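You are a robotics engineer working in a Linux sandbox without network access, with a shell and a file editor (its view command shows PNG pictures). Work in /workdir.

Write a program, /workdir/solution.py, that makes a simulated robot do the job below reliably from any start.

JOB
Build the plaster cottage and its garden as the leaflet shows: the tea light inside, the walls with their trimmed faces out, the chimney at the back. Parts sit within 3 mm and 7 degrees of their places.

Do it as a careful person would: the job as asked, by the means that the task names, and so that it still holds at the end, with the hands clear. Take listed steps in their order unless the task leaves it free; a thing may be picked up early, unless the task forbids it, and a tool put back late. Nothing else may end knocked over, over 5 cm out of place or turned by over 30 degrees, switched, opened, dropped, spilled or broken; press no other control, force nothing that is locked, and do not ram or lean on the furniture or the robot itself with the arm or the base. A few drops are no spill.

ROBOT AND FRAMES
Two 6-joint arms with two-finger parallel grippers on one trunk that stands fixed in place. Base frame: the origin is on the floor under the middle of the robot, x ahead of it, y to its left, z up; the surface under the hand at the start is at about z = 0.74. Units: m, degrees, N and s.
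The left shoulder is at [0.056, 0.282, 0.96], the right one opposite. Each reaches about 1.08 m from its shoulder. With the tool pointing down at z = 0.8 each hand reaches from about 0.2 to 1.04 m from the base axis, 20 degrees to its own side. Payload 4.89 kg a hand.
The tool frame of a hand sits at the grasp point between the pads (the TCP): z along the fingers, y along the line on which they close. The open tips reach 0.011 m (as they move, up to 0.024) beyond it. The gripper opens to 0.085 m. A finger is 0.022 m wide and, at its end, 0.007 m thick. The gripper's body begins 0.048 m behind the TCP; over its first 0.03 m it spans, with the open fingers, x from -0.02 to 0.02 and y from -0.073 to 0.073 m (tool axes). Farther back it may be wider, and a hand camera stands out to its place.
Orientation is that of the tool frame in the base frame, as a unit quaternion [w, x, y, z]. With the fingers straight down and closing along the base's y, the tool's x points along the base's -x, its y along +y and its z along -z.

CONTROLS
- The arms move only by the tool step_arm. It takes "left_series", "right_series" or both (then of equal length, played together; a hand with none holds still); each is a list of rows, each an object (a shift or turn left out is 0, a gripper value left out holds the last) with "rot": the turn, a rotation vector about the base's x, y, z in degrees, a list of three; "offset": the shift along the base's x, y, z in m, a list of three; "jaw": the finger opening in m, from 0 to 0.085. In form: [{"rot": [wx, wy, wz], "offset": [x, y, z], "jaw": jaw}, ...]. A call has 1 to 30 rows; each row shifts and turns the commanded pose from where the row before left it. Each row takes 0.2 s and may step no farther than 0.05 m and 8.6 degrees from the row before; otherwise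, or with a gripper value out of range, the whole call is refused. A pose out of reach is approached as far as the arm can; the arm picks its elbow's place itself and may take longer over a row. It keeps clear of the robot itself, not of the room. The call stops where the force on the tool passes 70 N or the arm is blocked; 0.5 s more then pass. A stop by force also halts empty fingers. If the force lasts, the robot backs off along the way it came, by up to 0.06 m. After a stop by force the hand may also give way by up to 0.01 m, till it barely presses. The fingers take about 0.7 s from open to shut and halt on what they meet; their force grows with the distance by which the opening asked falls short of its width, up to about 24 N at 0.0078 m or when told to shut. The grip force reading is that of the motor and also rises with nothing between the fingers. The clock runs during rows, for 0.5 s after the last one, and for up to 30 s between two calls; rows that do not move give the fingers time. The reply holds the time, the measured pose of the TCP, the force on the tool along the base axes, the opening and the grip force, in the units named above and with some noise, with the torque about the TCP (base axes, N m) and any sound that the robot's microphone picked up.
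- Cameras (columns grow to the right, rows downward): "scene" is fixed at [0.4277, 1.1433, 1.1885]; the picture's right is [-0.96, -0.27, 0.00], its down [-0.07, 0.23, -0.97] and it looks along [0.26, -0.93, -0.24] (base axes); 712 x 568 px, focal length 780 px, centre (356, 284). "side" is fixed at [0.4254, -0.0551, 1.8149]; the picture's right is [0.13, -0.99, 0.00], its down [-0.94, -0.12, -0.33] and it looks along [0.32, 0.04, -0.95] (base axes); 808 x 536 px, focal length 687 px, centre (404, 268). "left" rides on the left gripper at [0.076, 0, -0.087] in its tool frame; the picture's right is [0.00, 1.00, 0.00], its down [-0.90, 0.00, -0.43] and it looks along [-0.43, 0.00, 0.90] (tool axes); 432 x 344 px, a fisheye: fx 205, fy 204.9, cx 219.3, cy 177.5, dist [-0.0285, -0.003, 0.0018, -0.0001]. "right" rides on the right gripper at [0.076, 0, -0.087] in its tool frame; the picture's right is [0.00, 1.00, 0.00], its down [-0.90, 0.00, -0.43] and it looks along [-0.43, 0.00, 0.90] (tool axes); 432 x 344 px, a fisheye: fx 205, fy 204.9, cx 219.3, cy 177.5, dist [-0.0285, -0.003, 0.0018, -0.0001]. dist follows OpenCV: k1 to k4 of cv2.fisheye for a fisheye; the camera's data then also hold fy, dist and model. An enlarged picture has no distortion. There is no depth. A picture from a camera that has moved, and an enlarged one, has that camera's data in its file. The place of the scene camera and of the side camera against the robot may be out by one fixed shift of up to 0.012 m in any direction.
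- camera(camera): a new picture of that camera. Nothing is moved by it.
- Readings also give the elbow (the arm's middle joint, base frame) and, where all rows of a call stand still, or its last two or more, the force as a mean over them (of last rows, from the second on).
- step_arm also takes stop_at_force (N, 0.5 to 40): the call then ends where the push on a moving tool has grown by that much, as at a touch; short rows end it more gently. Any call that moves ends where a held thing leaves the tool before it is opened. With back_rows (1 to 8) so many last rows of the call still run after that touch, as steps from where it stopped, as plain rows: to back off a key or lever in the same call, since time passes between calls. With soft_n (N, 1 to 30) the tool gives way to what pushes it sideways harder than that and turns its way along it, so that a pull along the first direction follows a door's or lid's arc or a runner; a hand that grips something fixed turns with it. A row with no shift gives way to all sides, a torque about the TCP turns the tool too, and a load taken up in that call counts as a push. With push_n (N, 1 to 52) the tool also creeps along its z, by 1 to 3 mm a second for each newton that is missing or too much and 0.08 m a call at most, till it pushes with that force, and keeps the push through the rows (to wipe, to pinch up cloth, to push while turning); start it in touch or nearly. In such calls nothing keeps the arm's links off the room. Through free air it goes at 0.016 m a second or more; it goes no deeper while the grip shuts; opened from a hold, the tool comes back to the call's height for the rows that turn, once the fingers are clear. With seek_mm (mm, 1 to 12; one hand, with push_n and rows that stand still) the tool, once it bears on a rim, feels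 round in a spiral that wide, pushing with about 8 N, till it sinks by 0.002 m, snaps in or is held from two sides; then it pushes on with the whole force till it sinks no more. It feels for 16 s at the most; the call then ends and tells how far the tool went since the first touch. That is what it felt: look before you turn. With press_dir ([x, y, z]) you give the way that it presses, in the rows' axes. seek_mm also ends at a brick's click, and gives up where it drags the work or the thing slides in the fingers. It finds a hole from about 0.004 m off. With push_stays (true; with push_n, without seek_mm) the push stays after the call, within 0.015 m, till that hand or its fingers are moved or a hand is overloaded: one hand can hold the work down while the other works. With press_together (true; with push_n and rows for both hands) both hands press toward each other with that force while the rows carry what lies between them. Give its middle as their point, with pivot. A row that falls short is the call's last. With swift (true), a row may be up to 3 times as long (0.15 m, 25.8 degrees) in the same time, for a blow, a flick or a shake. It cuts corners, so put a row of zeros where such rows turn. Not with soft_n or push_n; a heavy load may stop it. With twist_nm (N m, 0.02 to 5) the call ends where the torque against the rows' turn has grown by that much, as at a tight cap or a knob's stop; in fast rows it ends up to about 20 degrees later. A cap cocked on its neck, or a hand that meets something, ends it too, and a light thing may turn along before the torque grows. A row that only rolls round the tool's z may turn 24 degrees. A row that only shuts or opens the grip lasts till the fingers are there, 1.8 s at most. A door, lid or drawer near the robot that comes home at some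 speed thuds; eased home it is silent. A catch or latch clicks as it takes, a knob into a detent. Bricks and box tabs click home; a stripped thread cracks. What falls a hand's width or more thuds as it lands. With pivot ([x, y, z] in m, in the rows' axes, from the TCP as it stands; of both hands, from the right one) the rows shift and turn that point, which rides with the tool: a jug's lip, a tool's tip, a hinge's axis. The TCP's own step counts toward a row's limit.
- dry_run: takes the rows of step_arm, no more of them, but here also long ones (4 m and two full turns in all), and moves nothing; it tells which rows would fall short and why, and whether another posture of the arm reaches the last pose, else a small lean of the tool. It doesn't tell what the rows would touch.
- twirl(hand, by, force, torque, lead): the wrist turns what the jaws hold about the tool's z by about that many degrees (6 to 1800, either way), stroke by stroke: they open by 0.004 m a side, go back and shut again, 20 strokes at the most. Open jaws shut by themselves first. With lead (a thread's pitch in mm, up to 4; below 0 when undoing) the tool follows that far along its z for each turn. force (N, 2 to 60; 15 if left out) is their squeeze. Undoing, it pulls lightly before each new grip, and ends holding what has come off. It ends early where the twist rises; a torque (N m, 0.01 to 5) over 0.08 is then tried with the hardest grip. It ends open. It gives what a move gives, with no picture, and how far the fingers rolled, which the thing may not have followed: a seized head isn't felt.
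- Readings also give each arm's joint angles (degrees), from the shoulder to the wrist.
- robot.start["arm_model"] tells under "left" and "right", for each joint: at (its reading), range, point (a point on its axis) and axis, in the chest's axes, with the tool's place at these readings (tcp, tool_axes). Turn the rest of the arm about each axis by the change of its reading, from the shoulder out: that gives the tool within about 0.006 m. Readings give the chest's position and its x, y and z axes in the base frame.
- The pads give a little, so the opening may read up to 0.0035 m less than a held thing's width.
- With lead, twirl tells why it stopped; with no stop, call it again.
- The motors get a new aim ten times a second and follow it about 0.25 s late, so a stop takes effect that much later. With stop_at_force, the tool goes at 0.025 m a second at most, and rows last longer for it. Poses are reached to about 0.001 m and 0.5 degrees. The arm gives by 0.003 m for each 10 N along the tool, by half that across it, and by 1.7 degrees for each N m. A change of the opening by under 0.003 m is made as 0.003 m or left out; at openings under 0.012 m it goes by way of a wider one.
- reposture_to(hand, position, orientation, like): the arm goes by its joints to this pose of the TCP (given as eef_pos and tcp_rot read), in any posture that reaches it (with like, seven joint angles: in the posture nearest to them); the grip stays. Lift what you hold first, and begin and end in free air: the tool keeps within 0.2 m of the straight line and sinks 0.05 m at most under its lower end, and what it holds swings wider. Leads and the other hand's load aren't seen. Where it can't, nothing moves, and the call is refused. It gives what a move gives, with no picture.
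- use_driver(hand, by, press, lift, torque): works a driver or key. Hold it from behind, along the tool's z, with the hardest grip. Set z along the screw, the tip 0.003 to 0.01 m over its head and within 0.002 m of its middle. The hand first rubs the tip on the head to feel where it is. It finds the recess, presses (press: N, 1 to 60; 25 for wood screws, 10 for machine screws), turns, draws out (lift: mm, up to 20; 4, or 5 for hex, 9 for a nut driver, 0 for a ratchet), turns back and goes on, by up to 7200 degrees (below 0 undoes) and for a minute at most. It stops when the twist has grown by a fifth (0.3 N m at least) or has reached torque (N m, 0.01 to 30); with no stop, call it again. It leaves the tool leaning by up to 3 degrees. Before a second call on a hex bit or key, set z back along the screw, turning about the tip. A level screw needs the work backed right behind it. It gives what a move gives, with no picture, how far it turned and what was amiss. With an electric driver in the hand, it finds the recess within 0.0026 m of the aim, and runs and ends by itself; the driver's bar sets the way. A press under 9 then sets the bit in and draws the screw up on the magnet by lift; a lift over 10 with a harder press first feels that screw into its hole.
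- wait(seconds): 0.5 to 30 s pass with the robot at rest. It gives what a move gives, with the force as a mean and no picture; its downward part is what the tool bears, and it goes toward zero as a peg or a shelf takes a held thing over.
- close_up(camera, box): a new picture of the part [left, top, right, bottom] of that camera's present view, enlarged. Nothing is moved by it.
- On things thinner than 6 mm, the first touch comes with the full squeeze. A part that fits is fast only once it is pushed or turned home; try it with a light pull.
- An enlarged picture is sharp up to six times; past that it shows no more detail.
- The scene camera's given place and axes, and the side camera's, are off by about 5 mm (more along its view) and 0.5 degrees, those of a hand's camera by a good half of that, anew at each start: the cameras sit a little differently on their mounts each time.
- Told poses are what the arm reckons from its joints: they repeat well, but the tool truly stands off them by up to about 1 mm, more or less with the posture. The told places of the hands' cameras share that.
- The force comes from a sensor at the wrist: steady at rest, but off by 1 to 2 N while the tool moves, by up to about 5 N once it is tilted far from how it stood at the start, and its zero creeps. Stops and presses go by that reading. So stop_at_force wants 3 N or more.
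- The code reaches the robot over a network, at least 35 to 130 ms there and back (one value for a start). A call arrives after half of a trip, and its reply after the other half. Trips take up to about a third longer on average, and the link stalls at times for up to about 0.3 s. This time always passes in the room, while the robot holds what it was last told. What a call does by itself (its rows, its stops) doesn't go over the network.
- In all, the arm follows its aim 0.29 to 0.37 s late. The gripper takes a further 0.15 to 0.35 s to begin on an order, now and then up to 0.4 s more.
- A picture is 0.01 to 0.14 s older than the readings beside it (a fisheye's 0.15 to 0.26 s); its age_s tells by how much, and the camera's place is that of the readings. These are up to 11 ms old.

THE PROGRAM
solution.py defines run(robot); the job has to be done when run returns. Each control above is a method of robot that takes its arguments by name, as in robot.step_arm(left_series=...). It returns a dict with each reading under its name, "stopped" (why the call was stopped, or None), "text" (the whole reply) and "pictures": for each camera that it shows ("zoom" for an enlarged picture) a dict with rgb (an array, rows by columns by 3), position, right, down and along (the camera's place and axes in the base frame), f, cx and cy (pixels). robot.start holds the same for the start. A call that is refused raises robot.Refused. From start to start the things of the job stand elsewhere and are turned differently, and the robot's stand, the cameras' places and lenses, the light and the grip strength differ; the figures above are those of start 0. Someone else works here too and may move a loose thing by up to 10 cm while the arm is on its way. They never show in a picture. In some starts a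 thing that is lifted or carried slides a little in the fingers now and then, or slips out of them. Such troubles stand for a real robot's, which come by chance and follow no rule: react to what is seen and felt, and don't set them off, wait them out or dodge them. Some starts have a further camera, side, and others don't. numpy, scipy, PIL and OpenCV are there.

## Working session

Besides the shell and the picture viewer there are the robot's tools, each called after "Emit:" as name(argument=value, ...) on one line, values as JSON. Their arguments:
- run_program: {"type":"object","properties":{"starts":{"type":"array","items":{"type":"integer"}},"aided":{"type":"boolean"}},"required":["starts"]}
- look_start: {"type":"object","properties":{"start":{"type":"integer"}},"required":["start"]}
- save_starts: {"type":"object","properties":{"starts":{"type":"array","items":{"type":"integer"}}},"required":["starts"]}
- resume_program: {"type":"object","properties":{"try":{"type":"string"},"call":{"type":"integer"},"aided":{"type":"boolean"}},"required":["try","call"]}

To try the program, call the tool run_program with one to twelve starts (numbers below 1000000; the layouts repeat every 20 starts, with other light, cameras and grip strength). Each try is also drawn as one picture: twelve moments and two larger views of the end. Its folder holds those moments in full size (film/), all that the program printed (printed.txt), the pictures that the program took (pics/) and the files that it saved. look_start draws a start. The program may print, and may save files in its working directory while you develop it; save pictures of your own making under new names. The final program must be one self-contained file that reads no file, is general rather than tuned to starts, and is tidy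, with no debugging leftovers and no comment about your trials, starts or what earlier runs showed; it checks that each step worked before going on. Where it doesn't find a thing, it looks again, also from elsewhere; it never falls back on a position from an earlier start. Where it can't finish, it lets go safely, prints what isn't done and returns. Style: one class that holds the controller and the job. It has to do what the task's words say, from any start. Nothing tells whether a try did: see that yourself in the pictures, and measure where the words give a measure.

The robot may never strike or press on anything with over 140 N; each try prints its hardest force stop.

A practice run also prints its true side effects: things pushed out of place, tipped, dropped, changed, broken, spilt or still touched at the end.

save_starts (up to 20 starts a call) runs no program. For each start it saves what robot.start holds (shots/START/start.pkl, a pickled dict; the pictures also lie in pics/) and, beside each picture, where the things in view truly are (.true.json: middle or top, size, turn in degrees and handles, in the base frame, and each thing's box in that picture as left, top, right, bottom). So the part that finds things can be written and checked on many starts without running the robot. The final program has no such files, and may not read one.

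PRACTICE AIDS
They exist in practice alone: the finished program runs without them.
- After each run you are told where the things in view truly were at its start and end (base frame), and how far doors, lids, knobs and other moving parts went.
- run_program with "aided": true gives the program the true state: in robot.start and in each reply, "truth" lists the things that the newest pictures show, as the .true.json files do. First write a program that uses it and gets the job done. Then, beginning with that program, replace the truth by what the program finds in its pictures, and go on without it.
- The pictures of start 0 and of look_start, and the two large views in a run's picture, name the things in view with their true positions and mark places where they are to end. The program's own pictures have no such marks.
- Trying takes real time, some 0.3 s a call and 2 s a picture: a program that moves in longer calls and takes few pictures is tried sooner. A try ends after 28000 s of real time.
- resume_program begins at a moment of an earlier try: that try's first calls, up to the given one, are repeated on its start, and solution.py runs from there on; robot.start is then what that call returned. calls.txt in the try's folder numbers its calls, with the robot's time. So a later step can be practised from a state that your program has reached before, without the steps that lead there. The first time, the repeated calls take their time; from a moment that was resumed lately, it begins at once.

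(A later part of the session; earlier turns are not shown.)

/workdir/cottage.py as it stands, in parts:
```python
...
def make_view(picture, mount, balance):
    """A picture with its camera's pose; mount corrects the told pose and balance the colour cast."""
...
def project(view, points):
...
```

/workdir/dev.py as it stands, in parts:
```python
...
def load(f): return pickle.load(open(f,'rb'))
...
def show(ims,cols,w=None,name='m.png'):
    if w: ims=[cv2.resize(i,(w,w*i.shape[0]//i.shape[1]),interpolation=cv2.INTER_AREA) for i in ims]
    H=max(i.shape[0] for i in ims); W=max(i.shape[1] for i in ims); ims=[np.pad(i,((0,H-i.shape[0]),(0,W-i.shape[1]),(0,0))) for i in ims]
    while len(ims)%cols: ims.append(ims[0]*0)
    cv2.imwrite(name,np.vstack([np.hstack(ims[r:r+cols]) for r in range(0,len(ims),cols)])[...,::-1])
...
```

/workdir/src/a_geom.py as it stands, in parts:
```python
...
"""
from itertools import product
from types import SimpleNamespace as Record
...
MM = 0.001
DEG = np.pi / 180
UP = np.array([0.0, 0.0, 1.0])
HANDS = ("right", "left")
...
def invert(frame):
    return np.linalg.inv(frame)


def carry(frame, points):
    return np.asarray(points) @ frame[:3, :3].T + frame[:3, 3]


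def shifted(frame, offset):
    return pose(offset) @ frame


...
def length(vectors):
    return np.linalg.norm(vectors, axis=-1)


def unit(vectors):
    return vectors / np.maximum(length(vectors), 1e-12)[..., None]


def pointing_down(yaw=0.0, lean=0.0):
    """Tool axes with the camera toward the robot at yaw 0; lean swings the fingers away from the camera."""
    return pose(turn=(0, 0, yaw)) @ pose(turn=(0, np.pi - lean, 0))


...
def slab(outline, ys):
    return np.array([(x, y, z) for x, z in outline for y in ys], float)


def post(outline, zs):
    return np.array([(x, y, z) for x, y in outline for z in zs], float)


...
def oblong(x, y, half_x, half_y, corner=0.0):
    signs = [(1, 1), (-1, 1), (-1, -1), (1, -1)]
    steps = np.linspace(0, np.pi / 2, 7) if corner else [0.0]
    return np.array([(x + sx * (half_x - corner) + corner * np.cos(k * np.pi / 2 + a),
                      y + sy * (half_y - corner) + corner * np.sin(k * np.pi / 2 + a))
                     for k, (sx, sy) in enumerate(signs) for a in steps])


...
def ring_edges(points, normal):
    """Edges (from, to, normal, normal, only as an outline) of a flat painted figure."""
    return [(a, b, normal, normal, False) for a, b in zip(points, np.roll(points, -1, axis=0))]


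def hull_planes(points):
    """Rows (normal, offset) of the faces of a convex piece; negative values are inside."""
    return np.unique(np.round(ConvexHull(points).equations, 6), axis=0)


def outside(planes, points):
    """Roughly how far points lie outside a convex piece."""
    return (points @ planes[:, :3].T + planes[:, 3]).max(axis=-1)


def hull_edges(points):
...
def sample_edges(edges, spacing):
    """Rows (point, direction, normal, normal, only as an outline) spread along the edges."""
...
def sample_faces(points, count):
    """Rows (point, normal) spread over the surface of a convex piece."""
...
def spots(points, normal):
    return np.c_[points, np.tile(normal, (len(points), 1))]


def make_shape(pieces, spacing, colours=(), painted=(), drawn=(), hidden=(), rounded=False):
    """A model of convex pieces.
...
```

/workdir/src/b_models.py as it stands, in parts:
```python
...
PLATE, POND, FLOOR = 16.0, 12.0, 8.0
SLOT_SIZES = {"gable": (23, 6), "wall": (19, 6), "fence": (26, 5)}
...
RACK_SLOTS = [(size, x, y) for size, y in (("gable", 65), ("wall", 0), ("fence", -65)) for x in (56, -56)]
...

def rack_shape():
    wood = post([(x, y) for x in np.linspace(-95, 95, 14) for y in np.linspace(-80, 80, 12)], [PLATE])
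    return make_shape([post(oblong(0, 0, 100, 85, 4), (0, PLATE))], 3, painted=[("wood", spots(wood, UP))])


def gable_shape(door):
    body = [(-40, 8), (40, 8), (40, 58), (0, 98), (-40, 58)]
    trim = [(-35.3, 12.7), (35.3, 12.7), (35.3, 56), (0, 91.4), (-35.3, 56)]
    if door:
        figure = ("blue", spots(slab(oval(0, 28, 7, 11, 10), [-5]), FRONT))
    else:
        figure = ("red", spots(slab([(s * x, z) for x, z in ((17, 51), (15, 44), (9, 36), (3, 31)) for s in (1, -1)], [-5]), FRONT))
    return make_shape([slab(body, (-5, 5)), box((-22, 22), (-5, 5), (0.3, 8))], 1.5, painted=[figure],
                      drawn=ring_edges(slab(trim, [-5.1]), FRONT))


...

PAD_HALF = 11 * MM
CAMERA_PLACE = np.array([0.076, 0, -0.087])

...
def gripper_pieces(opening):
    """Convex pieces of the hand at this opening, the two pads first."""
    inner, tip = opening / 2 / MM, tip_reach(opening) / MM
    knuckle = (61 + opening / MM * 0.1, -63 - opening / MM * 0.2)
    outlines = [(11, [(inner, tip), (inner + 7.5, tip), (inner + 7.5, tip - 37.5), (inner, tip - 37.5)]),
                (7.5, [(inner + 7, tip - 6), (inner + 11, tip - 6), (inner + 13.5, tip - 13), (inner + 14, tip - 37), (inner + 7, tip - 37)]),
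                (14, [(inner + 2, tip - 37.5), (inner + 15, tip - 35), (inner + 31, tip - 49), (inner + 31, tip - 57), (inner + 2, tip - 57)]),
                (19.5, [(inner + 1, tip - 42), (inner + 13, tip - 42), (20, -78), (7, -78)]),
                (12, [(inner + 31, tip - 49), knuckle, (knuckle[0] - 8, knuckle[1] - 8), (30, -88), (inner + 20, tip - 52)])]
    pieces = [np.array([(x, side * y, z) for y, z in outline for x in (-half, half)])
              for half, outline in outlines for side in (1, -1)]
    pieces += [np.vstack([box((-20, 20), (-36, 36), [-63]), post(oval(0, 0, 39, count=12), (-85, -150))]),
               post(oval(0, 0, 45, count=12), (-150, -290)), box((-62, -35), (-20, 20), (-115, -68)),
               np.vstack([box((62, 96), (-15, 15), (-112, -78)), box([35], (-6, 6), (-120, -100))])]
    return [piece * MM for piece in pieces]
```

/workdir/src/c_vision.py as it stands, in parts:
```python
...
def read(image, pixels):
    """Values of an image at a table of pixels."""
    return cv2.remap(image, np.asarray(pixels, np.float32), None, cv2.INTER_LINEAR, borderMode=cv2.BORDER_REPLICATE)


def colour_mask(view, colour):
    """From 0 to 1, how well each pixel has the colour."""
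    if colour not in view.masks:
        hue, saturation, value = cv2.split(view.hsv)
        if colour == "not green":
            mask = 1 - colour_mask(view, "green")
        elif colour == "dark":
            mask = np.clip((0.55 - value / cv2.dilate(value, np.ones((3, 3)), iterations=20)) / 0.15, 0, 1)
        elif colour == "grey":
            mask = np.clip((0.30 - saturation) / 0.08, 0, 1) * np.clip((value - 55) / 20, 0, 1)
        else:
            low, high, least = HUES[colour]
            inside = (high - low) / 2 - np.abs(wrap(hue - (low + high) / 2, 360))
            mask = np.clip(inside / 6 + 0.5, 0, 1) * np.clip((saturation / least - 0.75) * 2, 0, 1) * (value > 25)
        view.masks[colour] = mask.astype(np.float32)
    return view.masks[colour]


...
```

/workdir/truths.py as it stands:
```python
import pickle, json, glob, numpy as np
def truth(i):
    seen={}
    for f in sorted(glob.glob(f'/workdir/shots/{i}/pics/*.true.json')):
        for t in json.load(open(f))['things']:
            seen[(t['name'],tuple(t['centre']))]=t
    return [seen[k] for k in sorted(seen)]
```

View /workdir/m.png

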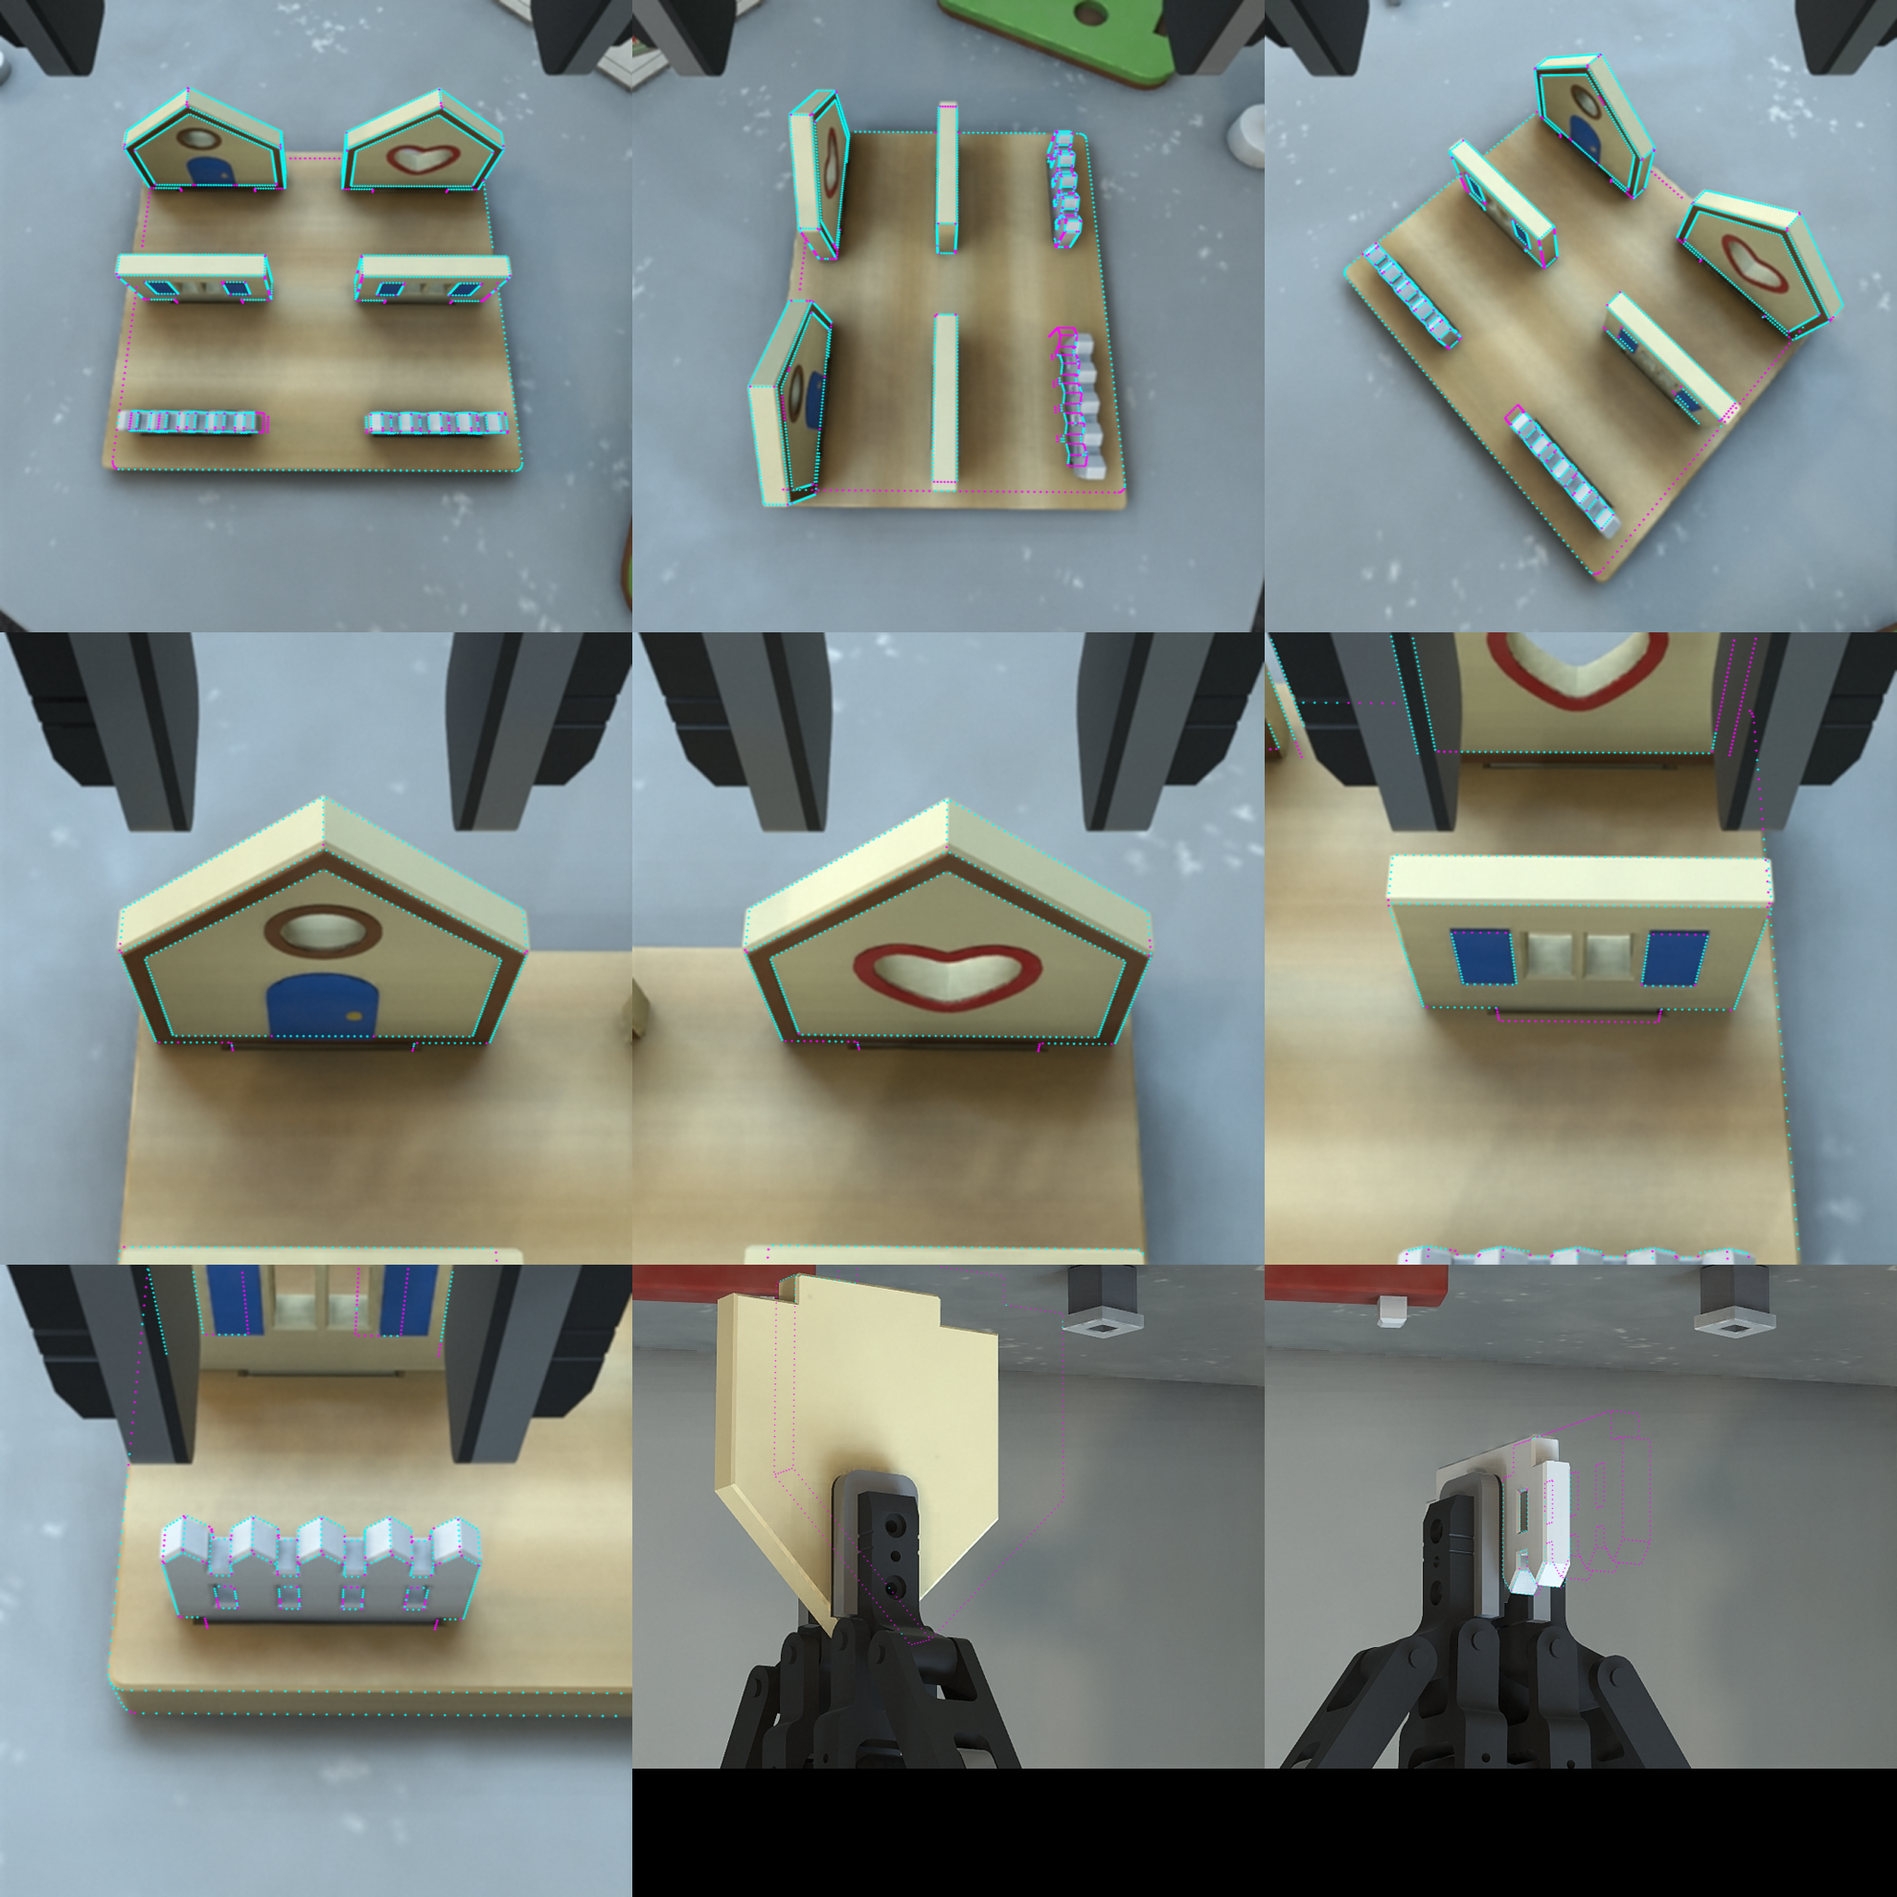

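```bash
cd /workdir && python3 -c "
from truths import *
for t in truth(0): print(t['name'],t['size'],t['foot_top_z'])
import glob,pickle
for f in glob.glob('runs/00[345]_start0/*.pkl'):
    p=pickle.load(open(f,'rb'))
    l=[t for t in p.get('truth') or [] if 'leaf' in t['name']]
    if l: print(l); break
"; cat > t8.py <<'E'
from dev import *
m,F=load('cal0.pkl')
def tcp(p): q=p['q']; T=np.eye(4); T[:3,:3]=Rotation.from_quat([*q[1:],q[0]]).as_matrix(); T[:3,3]=p['tcp']; return T
ims=[]
for f,mm in [('004_start0/f085',np.eye(4)),('004_start0/f025',np.eye(4)),('006_start0/k_roof',m),('006_start0/k_tree',m),('006_start0/k_frog',m),('006_start0/k_chimney',m),('006_start0/k_light',m),('006_start0/k_toadstool',m),('004_start0/h_door0',np.eye(4)),('004_start0/h_window0',np.eye(4)),('004_start0/h_picket0',np.eye(4)),('006_start0/v_roof2',np.eye(4))]:
    p=load(f'runs/{f}.pkl'); v=make_view(p,mm,[1,1,1]); T=tcp(p); print(f,carry(invert(T),v.camera[:3,3])*1000,p['jaw'])
    im=cv2.resize(np.clip(v.rgb*1.3,0,255).astype(np.uint8),None,fx=1.5,fy=1.5)
    for piece in gripper_pieces(p['jaw'])[:11]:
        px=(project(v,carry(T,piece))+.5)*1.5
        if np.abs(px).max()<5000: cv2.polylines(im,[cv2.convexHull(px.astype(np.int32))],True,(255,255,0),1)
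    ims.append(im)
show(ims,4,500)
E
python3 t8.py
```

```text
battery tea light [0.036, 0.036, 0.035] [0.74, 0.775]
chimney [0.025, 0.025, 0.028] [0.74, 0.768]
cottage roof [0.114, 0.108, 0.08] [0.74, 0.82]
door gable [0.08, 0.01, 0.098] [0.748, 0.846]
garden base [0.23, 0.176, 0.016] [0.74, 0.756]
garden tree [0.033, 0.033, 0.064] [0.74, 0.804]
garden tree [0.033, 0.033, 0.064] [0.74, 0.804]
gift bow cast [0.041, 0.041, 0.013] [0.74, 0.753]
heart gable [0.08, 0.01, 0.098] [0.748, 0.846]
panel rack [0.2, 0.17, 0.016] [0.74, 0.756]
picket fence [0.061, 0.008, 0.039] [0.748, 0.787]
picket fence [0.061, 0.008, 0.039] [0.748, 0.787]
pond frog [0.038, 0.028, 0.012] [0.74, 0.752]
toadstool [0.032, 0.032, 0.036] [0.74, 0.776]
window wall [0.068, 0.01, 0.056] [0.748, 0.804]
window wall [0.068, 0.01, 0.056] [0.748, 0.804]
[{'name': 'leaflet', 'centre': [1.089, -0.002, 0.873], 'size': [0.42, 0.193, 0.265], 'yaw': -105.0, 'tilt': 0, 'foot_top_z': [0.74, 1.005]}]
004_start0/f085 [ 76.95  -0.35 -87.51] 0.0852
004_start0/f025 [ 76.75  -0.35 -87.51] 0.0252
006_start0/k_roof [ 78.98   0.59 -87.76] 0.022
006_start0/k_tree [ 78.95   0.45 -87.61] 0.032
006_start0/k_frog [ 78.32   0.52 -87.11] 0.0279
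006_start0/k_chimney [ 79.01   0.32 -87.51] 0.0248
006_start0/k_light [ 79.25   0.89 -87.61] 0.0352
006_start0/k_toadstool [ 79.15   0.76 -87.31] 0.032
004_start0/h_door0 [ 76.27  -0.15 -86.98] 0.01
004_start0/h_window0 [ 76.23  -0.46 -86.65] 0.01
004_start0/h_picket0 [ 76.13  -0.19 -86.93] 0.0081
006_start0/v_roof2 [ 76.06  -0.25 -86.68] 0.0852
```

View /workdir/m.png

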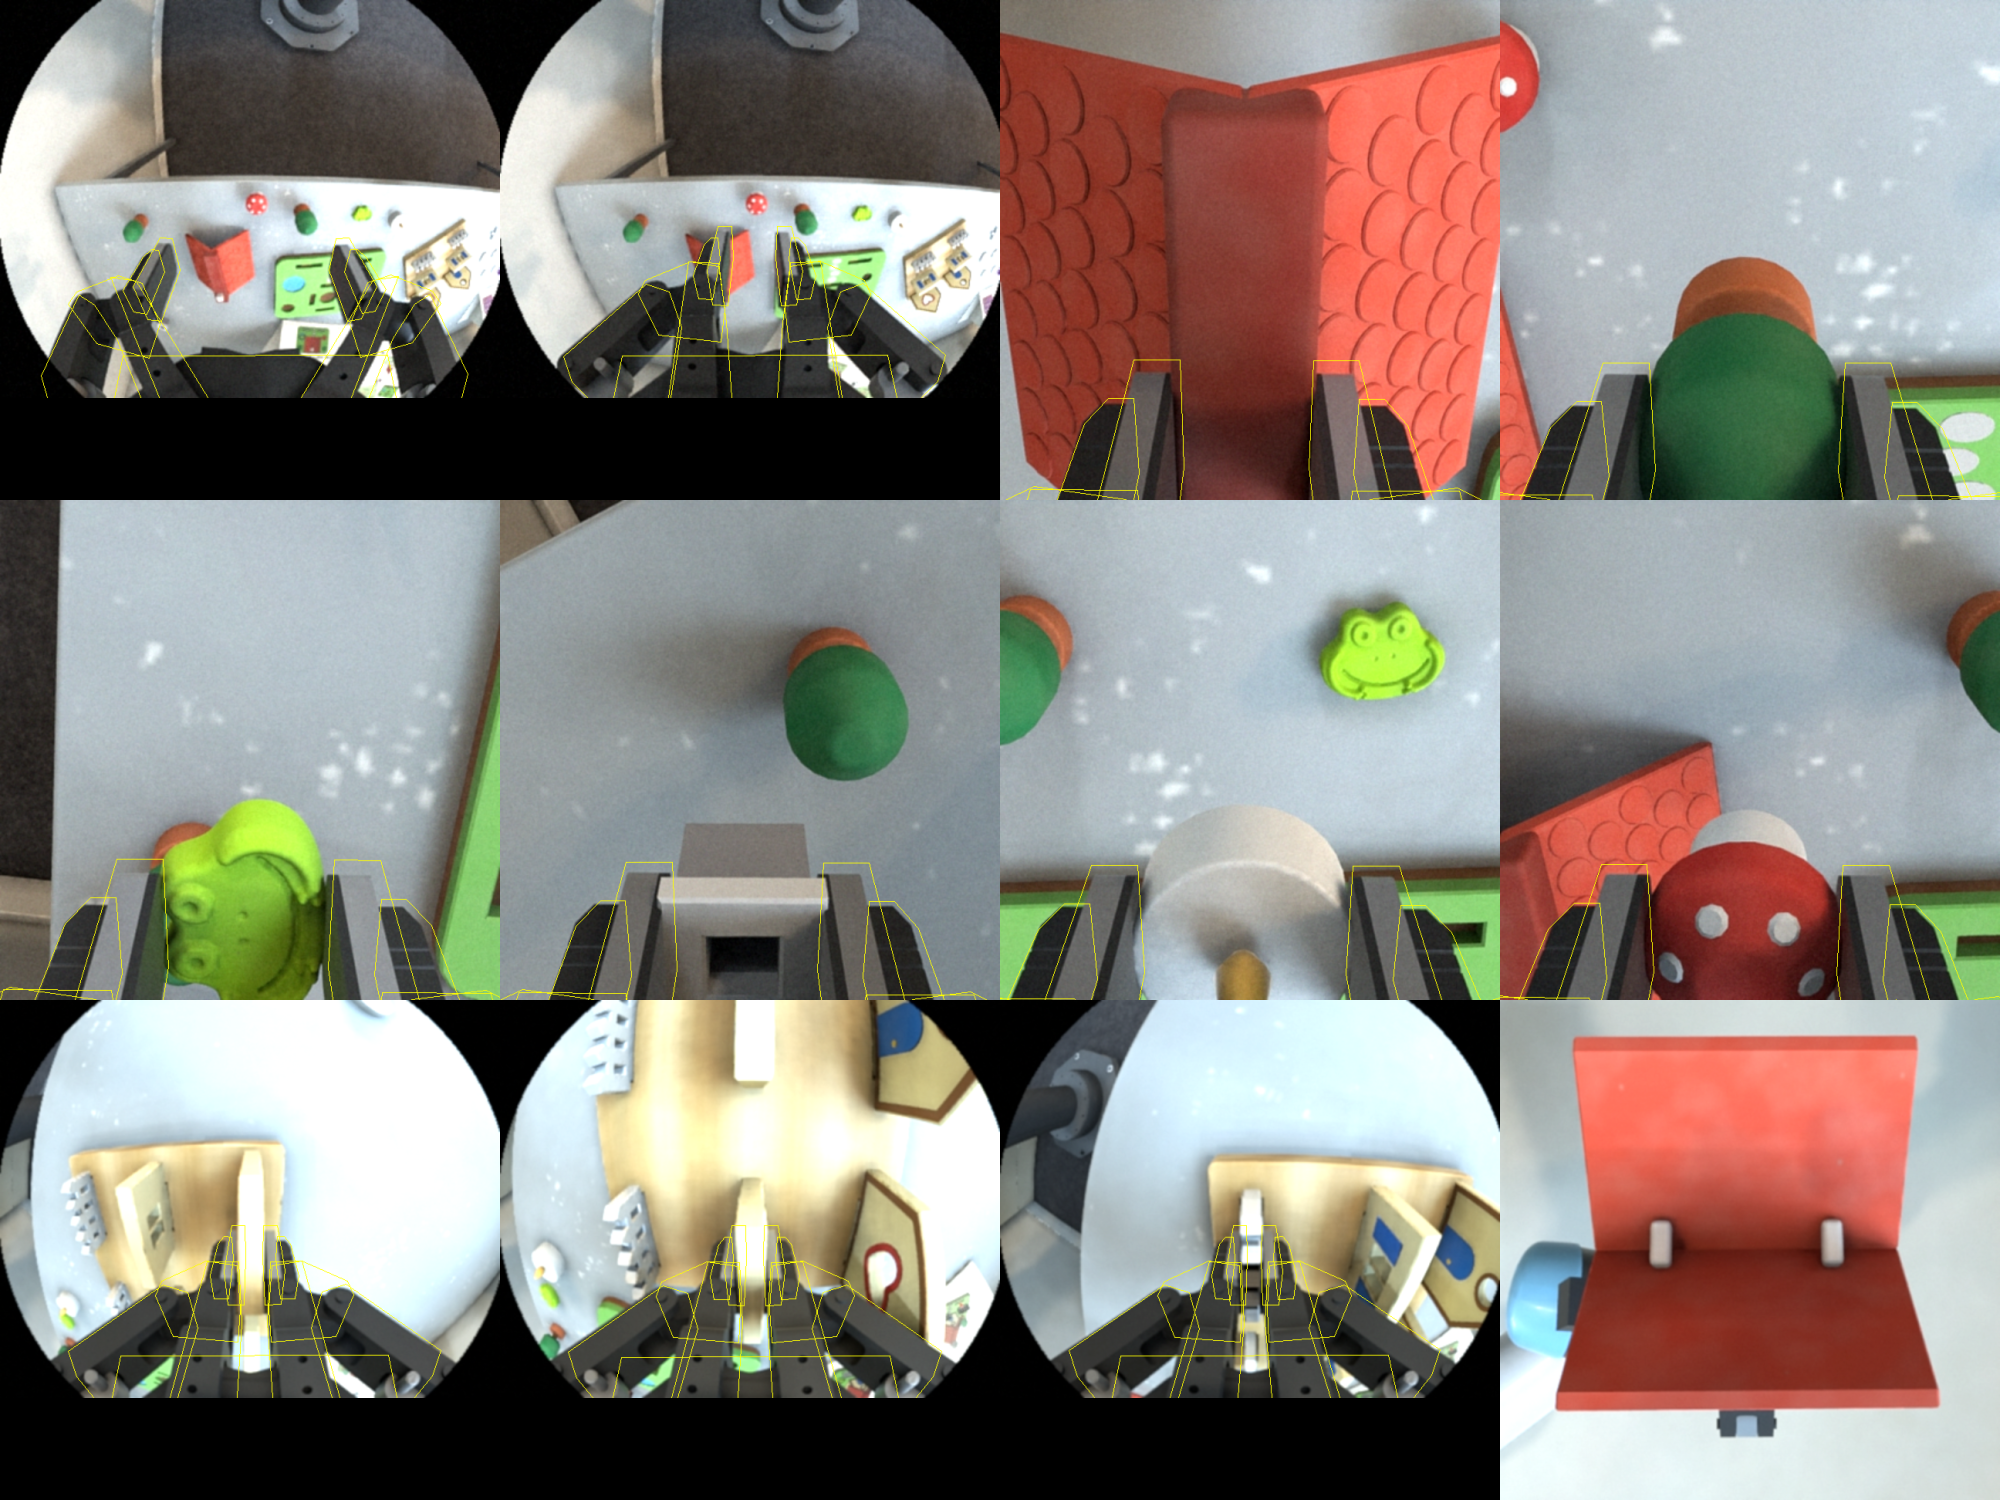

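```bash
cd /workdir && python3 - <<'E'
s=open('src/a_geom.py').read()
s=s.replace("from itertools import product","from functools import lru_cache\nfrom itertools import product")
open('src/a_geom.py','w').write(s)
s=open('src/b_models.py').read()
a=s.index('def rack_shape'); b=s.index('def gable_shape')
s=s[:a]+'''def rack_shape():
    wood = post([(x, y) for x in np.linspace(-93, 93, 12) for y in np.linspace(-78, 78, 10)], [PLATE])
    around = post([(x, y) for x in np.linspace(-108, 108, 13) for y in np.linspace(-93, 93, 11) if abs(x) > 100 or abs(y) > 85], [PLATE])
    drawn = [edge for size, x, y in RACK_SLOTS for edge in ring_edges(post(oblong(x, y, *SLOT_SIZES[size]), [PLATE]), UP)]
    return make_shape([post(oblong(0, 0, 100, 85, 4), (0, PLATE))], 3, drawn=drawn,
                      painted=[("wood", spots(wood, UP)), ("not wood", spots(around, UP))])


'''+s[b:]
s=s.replace('''    outlines = [(11, [(inner, tip), (inner + 7.5, tip), (inner + 7.5, tip - 37.5), (inner, tip - 37.5)]),
                (7.5,''','''    pad = [(side * x, tip - back) for x, back in ((8.5, 0), (11, 2.5), (11, 37.5)) for side in (1, -1)]
    outlines = [(7.5,''')
s=s.replace('''    pieces = [np.array([(x, side * y, z) for y, z in outline for x in (-half, half)])
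              for half''','''    pieces = [slab(pad, (side * inner, side * (inner + 7.5))) for side in (1, -1)]
    pieces += [np.array([(x, side * y, z) for y, z in outline for x in (-half, half)])
               for half''')
s=s.replace("PAD_HALF = 11 * MM\nCAMERA_PLACE = np.array([0.076, 0, -0.087])","PAD_HALF, WIDEST = 11 * MM, 85 * MM\nCAMERA_PLACE = np.array([0.076, 0, -0.087])")
s+='''

@lru_cache(maxsize=None)
def gripper_model(millimetres):
    """Points on the hand's skin, and the planes of the pieces that its own camera sees."""
    pieces = gripper_pieces(millimetres * MM)
    skin = []
    for k, piece in enumerate(pieces):
        spacing = 4 * MM if k < 4 else 7 * MM if k < 10 else 14 * MM
        skin += [piece, sample_edges(hull_edges(piece), spacing)[:, :3], sample_faces(piece, int(ConvexHull(piece).area / spacing ** 2 / 2))[:, :3]]
    return Record(skin=np.vstack(skin), planes=[hull_planes(piece) for piece in pieces[:11]])


def gripper(opening):
    return gripper_model(round(min(opening, WIDEST) / MM))
'''
open('src/b_models.py','w').write(s)
s=open('src/c_vision.py').read()
s=s.replace('''        if colour == "not green":
            mask = 1 - colour_mask(view, "green")''','''        if colour.startswith("not "):
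            mask = 1 - colour_mask(view, colour[4:])''')
open('src/c_vision.py','w').write(s)
E
cat > src/e_arm.py <<'E'


# ---------------------------------------------------------------- the arms and the room around them

SHOULDERS = {"right": np.array([0.06, -0.42, 0.96]), "left": np.array([0.06, 0.42, 0.96])}
UPPER_ARM, FOREARM, WRIST_ASIDE, WRIST_AHEAD, HAND_LENGTH = 0.425, 0.392, 0.134, 0.1, 0.242
LINK_RADIUS, MOST_ROLL, MOST_TILT, LEAST_SPARE = 0.065, 168 * DEG, 56 * DEG, 5 * MM
ROW_SHIFT, ROW_TURN, ROWS_A_CALL = 0.045, 8.2 * DEG, 30


def wrist_axes(hand, positions, along):
    """The wrist's centre, the axis that leads to it, and the normal of the arm's plane toward the outside."""
    side = np.sign(SHOULDERS[hand][1])
    wrist = positions - HAND_LENGTH * along
    out = wrist - SHOULDERS[hand]
    bearing = np.arctan2(out[..., 1], out[..., 0]) + side * np.arcsin(np.minimum(WRIST_ASIDE / length(out[..., :2]), 1))
    across = np.stack([-np.sin(bearing), np.cos(bearing), np.zeros_like(bearing)], axis=-1)
    return wrist, unit(np.cross(along, across)), side * across


def posture(hand, tools):
    """For tool poses: the reach to spare, the last joint's roll, the tool's tilt and points along the links."""
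    along, facing = tools[..., :3, 2], -tools[..., :3, 0]
    wrist, ahead, outward = wrist_axes(hand, tools[..., :3, 3], along)
    bend = wrist - WRIST_AHEAD * ahead
    end = bend + WRIST_ASIDE * outward
    span = length(end - SHOULDERS[hand])[..., None]
    way = (end - SHOULDERS[hand]) / span
    foot = np.minimum((span ** 2 + UPPER_ARM ** 2 - FOREARM ** 2) / (2 * span), UPPER_ARM)
    elbow = SHOULDERS[hand] + foot * way + np.sqrt(UPPER_ARM ** 2 - foot ** 2) * unit(UP - way * way[..., 2:])
    return Record(spare=UPPER_ARM + FOREARM - span[..., 0], tilt=np.arccos(np.clip(-along[..., 2], -1, 1)),
                  roll=np.arctan2((facing * np.cross(along, ahead)).sum(axis=-1), (facing * ahead).sum(axis=-1)),
                  links=np.stack([wrist, bend, end, (2 * end + elbow) / 3, (end + 2 * elbow) / 3, elbow], axis=-2))


def strain(hand, tools):
    """How awkward tool poses are for the arm; endless where it can't take them."""
    arm = posture(hand, tools)
    cost = (arm.tilt / (22 * DEG)) ** 2 + (0.015 / np.maximum(arm.spare, 1e-6)) ** 2 + (arm.roll / (170 * DEG)) ** 2
    return np.where((arm.spare > LEAST_SPARE) & (np.abs(arm.roll) < MOST_ROLL) & (arm.tilt < MOST_TILT), cost, np.inf)


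def within_reach(hand, tool, spare=0.015):
    """The pose, drawn level toward the shoulder as far as the arm needs."""
    inward = unit((SHOULDERS[hand] - tool[:3, 3]) * [1, 1, 0]) * 3 * MM
    for _ in range(120):
        if posture(hand, tool).spare >= spare:
            break
        tool = shifted(tool, inward)
    return tool


def between(hand, start, end, step=ROW_SHIFT):
    """Poses on a straight line, a row apart, that roll the way round which the last joint allows."""
    rolls = posture(hand, np.array([start, end])).roll
    count = max(1, int(np.ceil(length(end[:3, 3] - start[:3, 3]) / step)))
    while True:
        shares = np.linspace(0, 1, count + 1)[:, None]
        positions, along = (start[:3, k] + shares * (end[:3, k] - start[:3, k]) for k in (3, 2))
        along, roll = unit(along), rolls[0] + shares * (rolls[1] - rolls[0])
        ahead = wrist_axes(hand, positions, along)[1]
        facing = np.cos(roll) * ahead + np.sin(roll) * np.cross(along, ahead)
        tools = np.tile(np.eye(4), (count + 1, 1, 1))
        tools[:, :3] = np.stack([-facing, np.cross(facing, along), along, positions], axis=-1)
        widest = Rotation.from_matrix(tools[1:, :3, :3] @ tools[:-1, :3, :3].transpose(0, 2, 1)).magnitude().max()
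        if widest <= ROW_TURN:
            return list(tools[1:])
        count = max(count + 1, int(count * widest / ROW_TURN))


def make_obstacle(corners):
    """A convex piece together with all that lies under it, so that the way up from a clear pose is clear too."""
    corners = np.vstack([corners, corners * [1, 1, 0]])
    return Record(planes=hull_planes(corners), low=corners.min(axis=0), high=corners.max(axis=0))


def clearance(points, obstacles, limit):
    """The least distance between points and obstacles, up to the limit."""
    least, low, high = limit, points.min(axis=0) - limit, points.max(axis=0) + limit
    for obstacle in obstacles:
        if (obstacle.low < high).all() and (obstacle.high > low).all():
            near = points[((points > obstacle.low - limit) & (points < obstacle.high + limit)).all(axis=1)]
            least = min(least, outside(obstacle.planes, near).min(initial=limit))
    return least


def room_for(hand, tools, skin, obstacles, limit=0.03):
    """The least clearance of the arm's links and of points that ride on the tool, over all these poses."""
    tools = np.reshape(tools, (-1, 4, 4))
    points = skin @ tools[:, :3, :3].transpose(0, 2, 1) + tools[:, None, :3, 3]
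    links = posture(hand, tools).links.reshape(-1, 3)
    return min(clearance(points.reshape(-1, 3), obstacles, limit), clearance(links, obstacles, limit + LINK_RADIUS) - LINK_RADIUS)


def aimed_at(target, yaw, tilt, distance, off_axis=16 * DEG):
    """The tool pose whose camera sees the target from that distance, along a ray tilted from the vertical."""
    tool = pointing_down(yaw, tilt - off_axis)
    return shifted(tool, target - carry(tool, CAMERA_PLACE + distance * np.array([-np.sin(off_axis), 0, np.cos(off_axis)])))
E
cat > t9.py <<'E'
from dev import *
s=load('shots/0/start.pkl')
def tool(s,h):
    q=s[h+'_tcp_rot']; T=np.eye(4); T[:3,:3]=Rotation.from_quat([*q[1:],q[0]]).as_matrix(); T[:3,3]=s[h+'_eef_pos']; return T
np.set_printoptions(precision=4)
for h in HANDS:
    p=posture(h,tool(s,h)); print(p.spare,p.roll/DEG,p.links,s[h+'_elbow'])
print(len(gripper(.03).skin))
A=tool(s,'right'); B=shifted(pointing_down(160*DEG,.3),(.7,0,.9)); t=time.time(); P=between('right',A,B); print(len(P),np.abs(P[-1]-B).max(),time.time()-t)
for i in range(20):
    from truths import truth
    print(i,[(round(t['centre'][1]-1.18,3)) for t in truth(i) if 'bow' in t['name']],min(t['centre'][1] for t in truth(i)),end=' | ')
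E
python3 t9.py
```

```text
0.2515769906360741 -6.348119532876442 [[ 0.6472 -0.3505  1.2653]
 [ 0.5478 -0.3394  1.2653]
 [ 0.533  -0.4726  1.2653]
 [ 0.4082 -0.4587  1.3013]
 [ 0.2833 -0.4448  1.3373]
 [ 0.1585 -0.431   1.3733]] [0.1588, -0.4239, 1.3731]
0.22991186535399954 -1.6527873734477159 [[0.6299 0.2695 1.3064]
 [0.5299 0.2724 1.3064]
 [0.5338 0.4063 1.3064]
 [0.4053 0.41   1.3295]
 [0.2767 0.4137 1.3526]
 [0.1482 0.4175 1.3758]] [0.148, 0.4102, 1.3761]
2044
21 5.551115123125783e-16 0.0009989738464355469
0 [-0.709] -0.479 | 1 [-0.809] -0.525 | 2 [-0.809] -0.58 | 3 [-0.759] -0.576 | 4 [-0.759] -0.543 | 5 [-0.809] -0.618 | 6 [-0.659] -0.482 | 7 [-0.709] -0.545 | 8 [-0.759] -0.563 | 9 [-0.709] -0.492 | 10 [-0.809] -0.544 | 11 [-0.859] -0.675 | 12 [-0.759] -0.615 | 13 [-0.659] -0.362 | 14 [-0.859] -0.722 | 15 [-0.659] -0.407 | 16 [-0.709] -0.524 | 17 [-0.809] -0.642 | 18 [-0.709] -0.589 | 19 [-0.759] -0.554 | 
```

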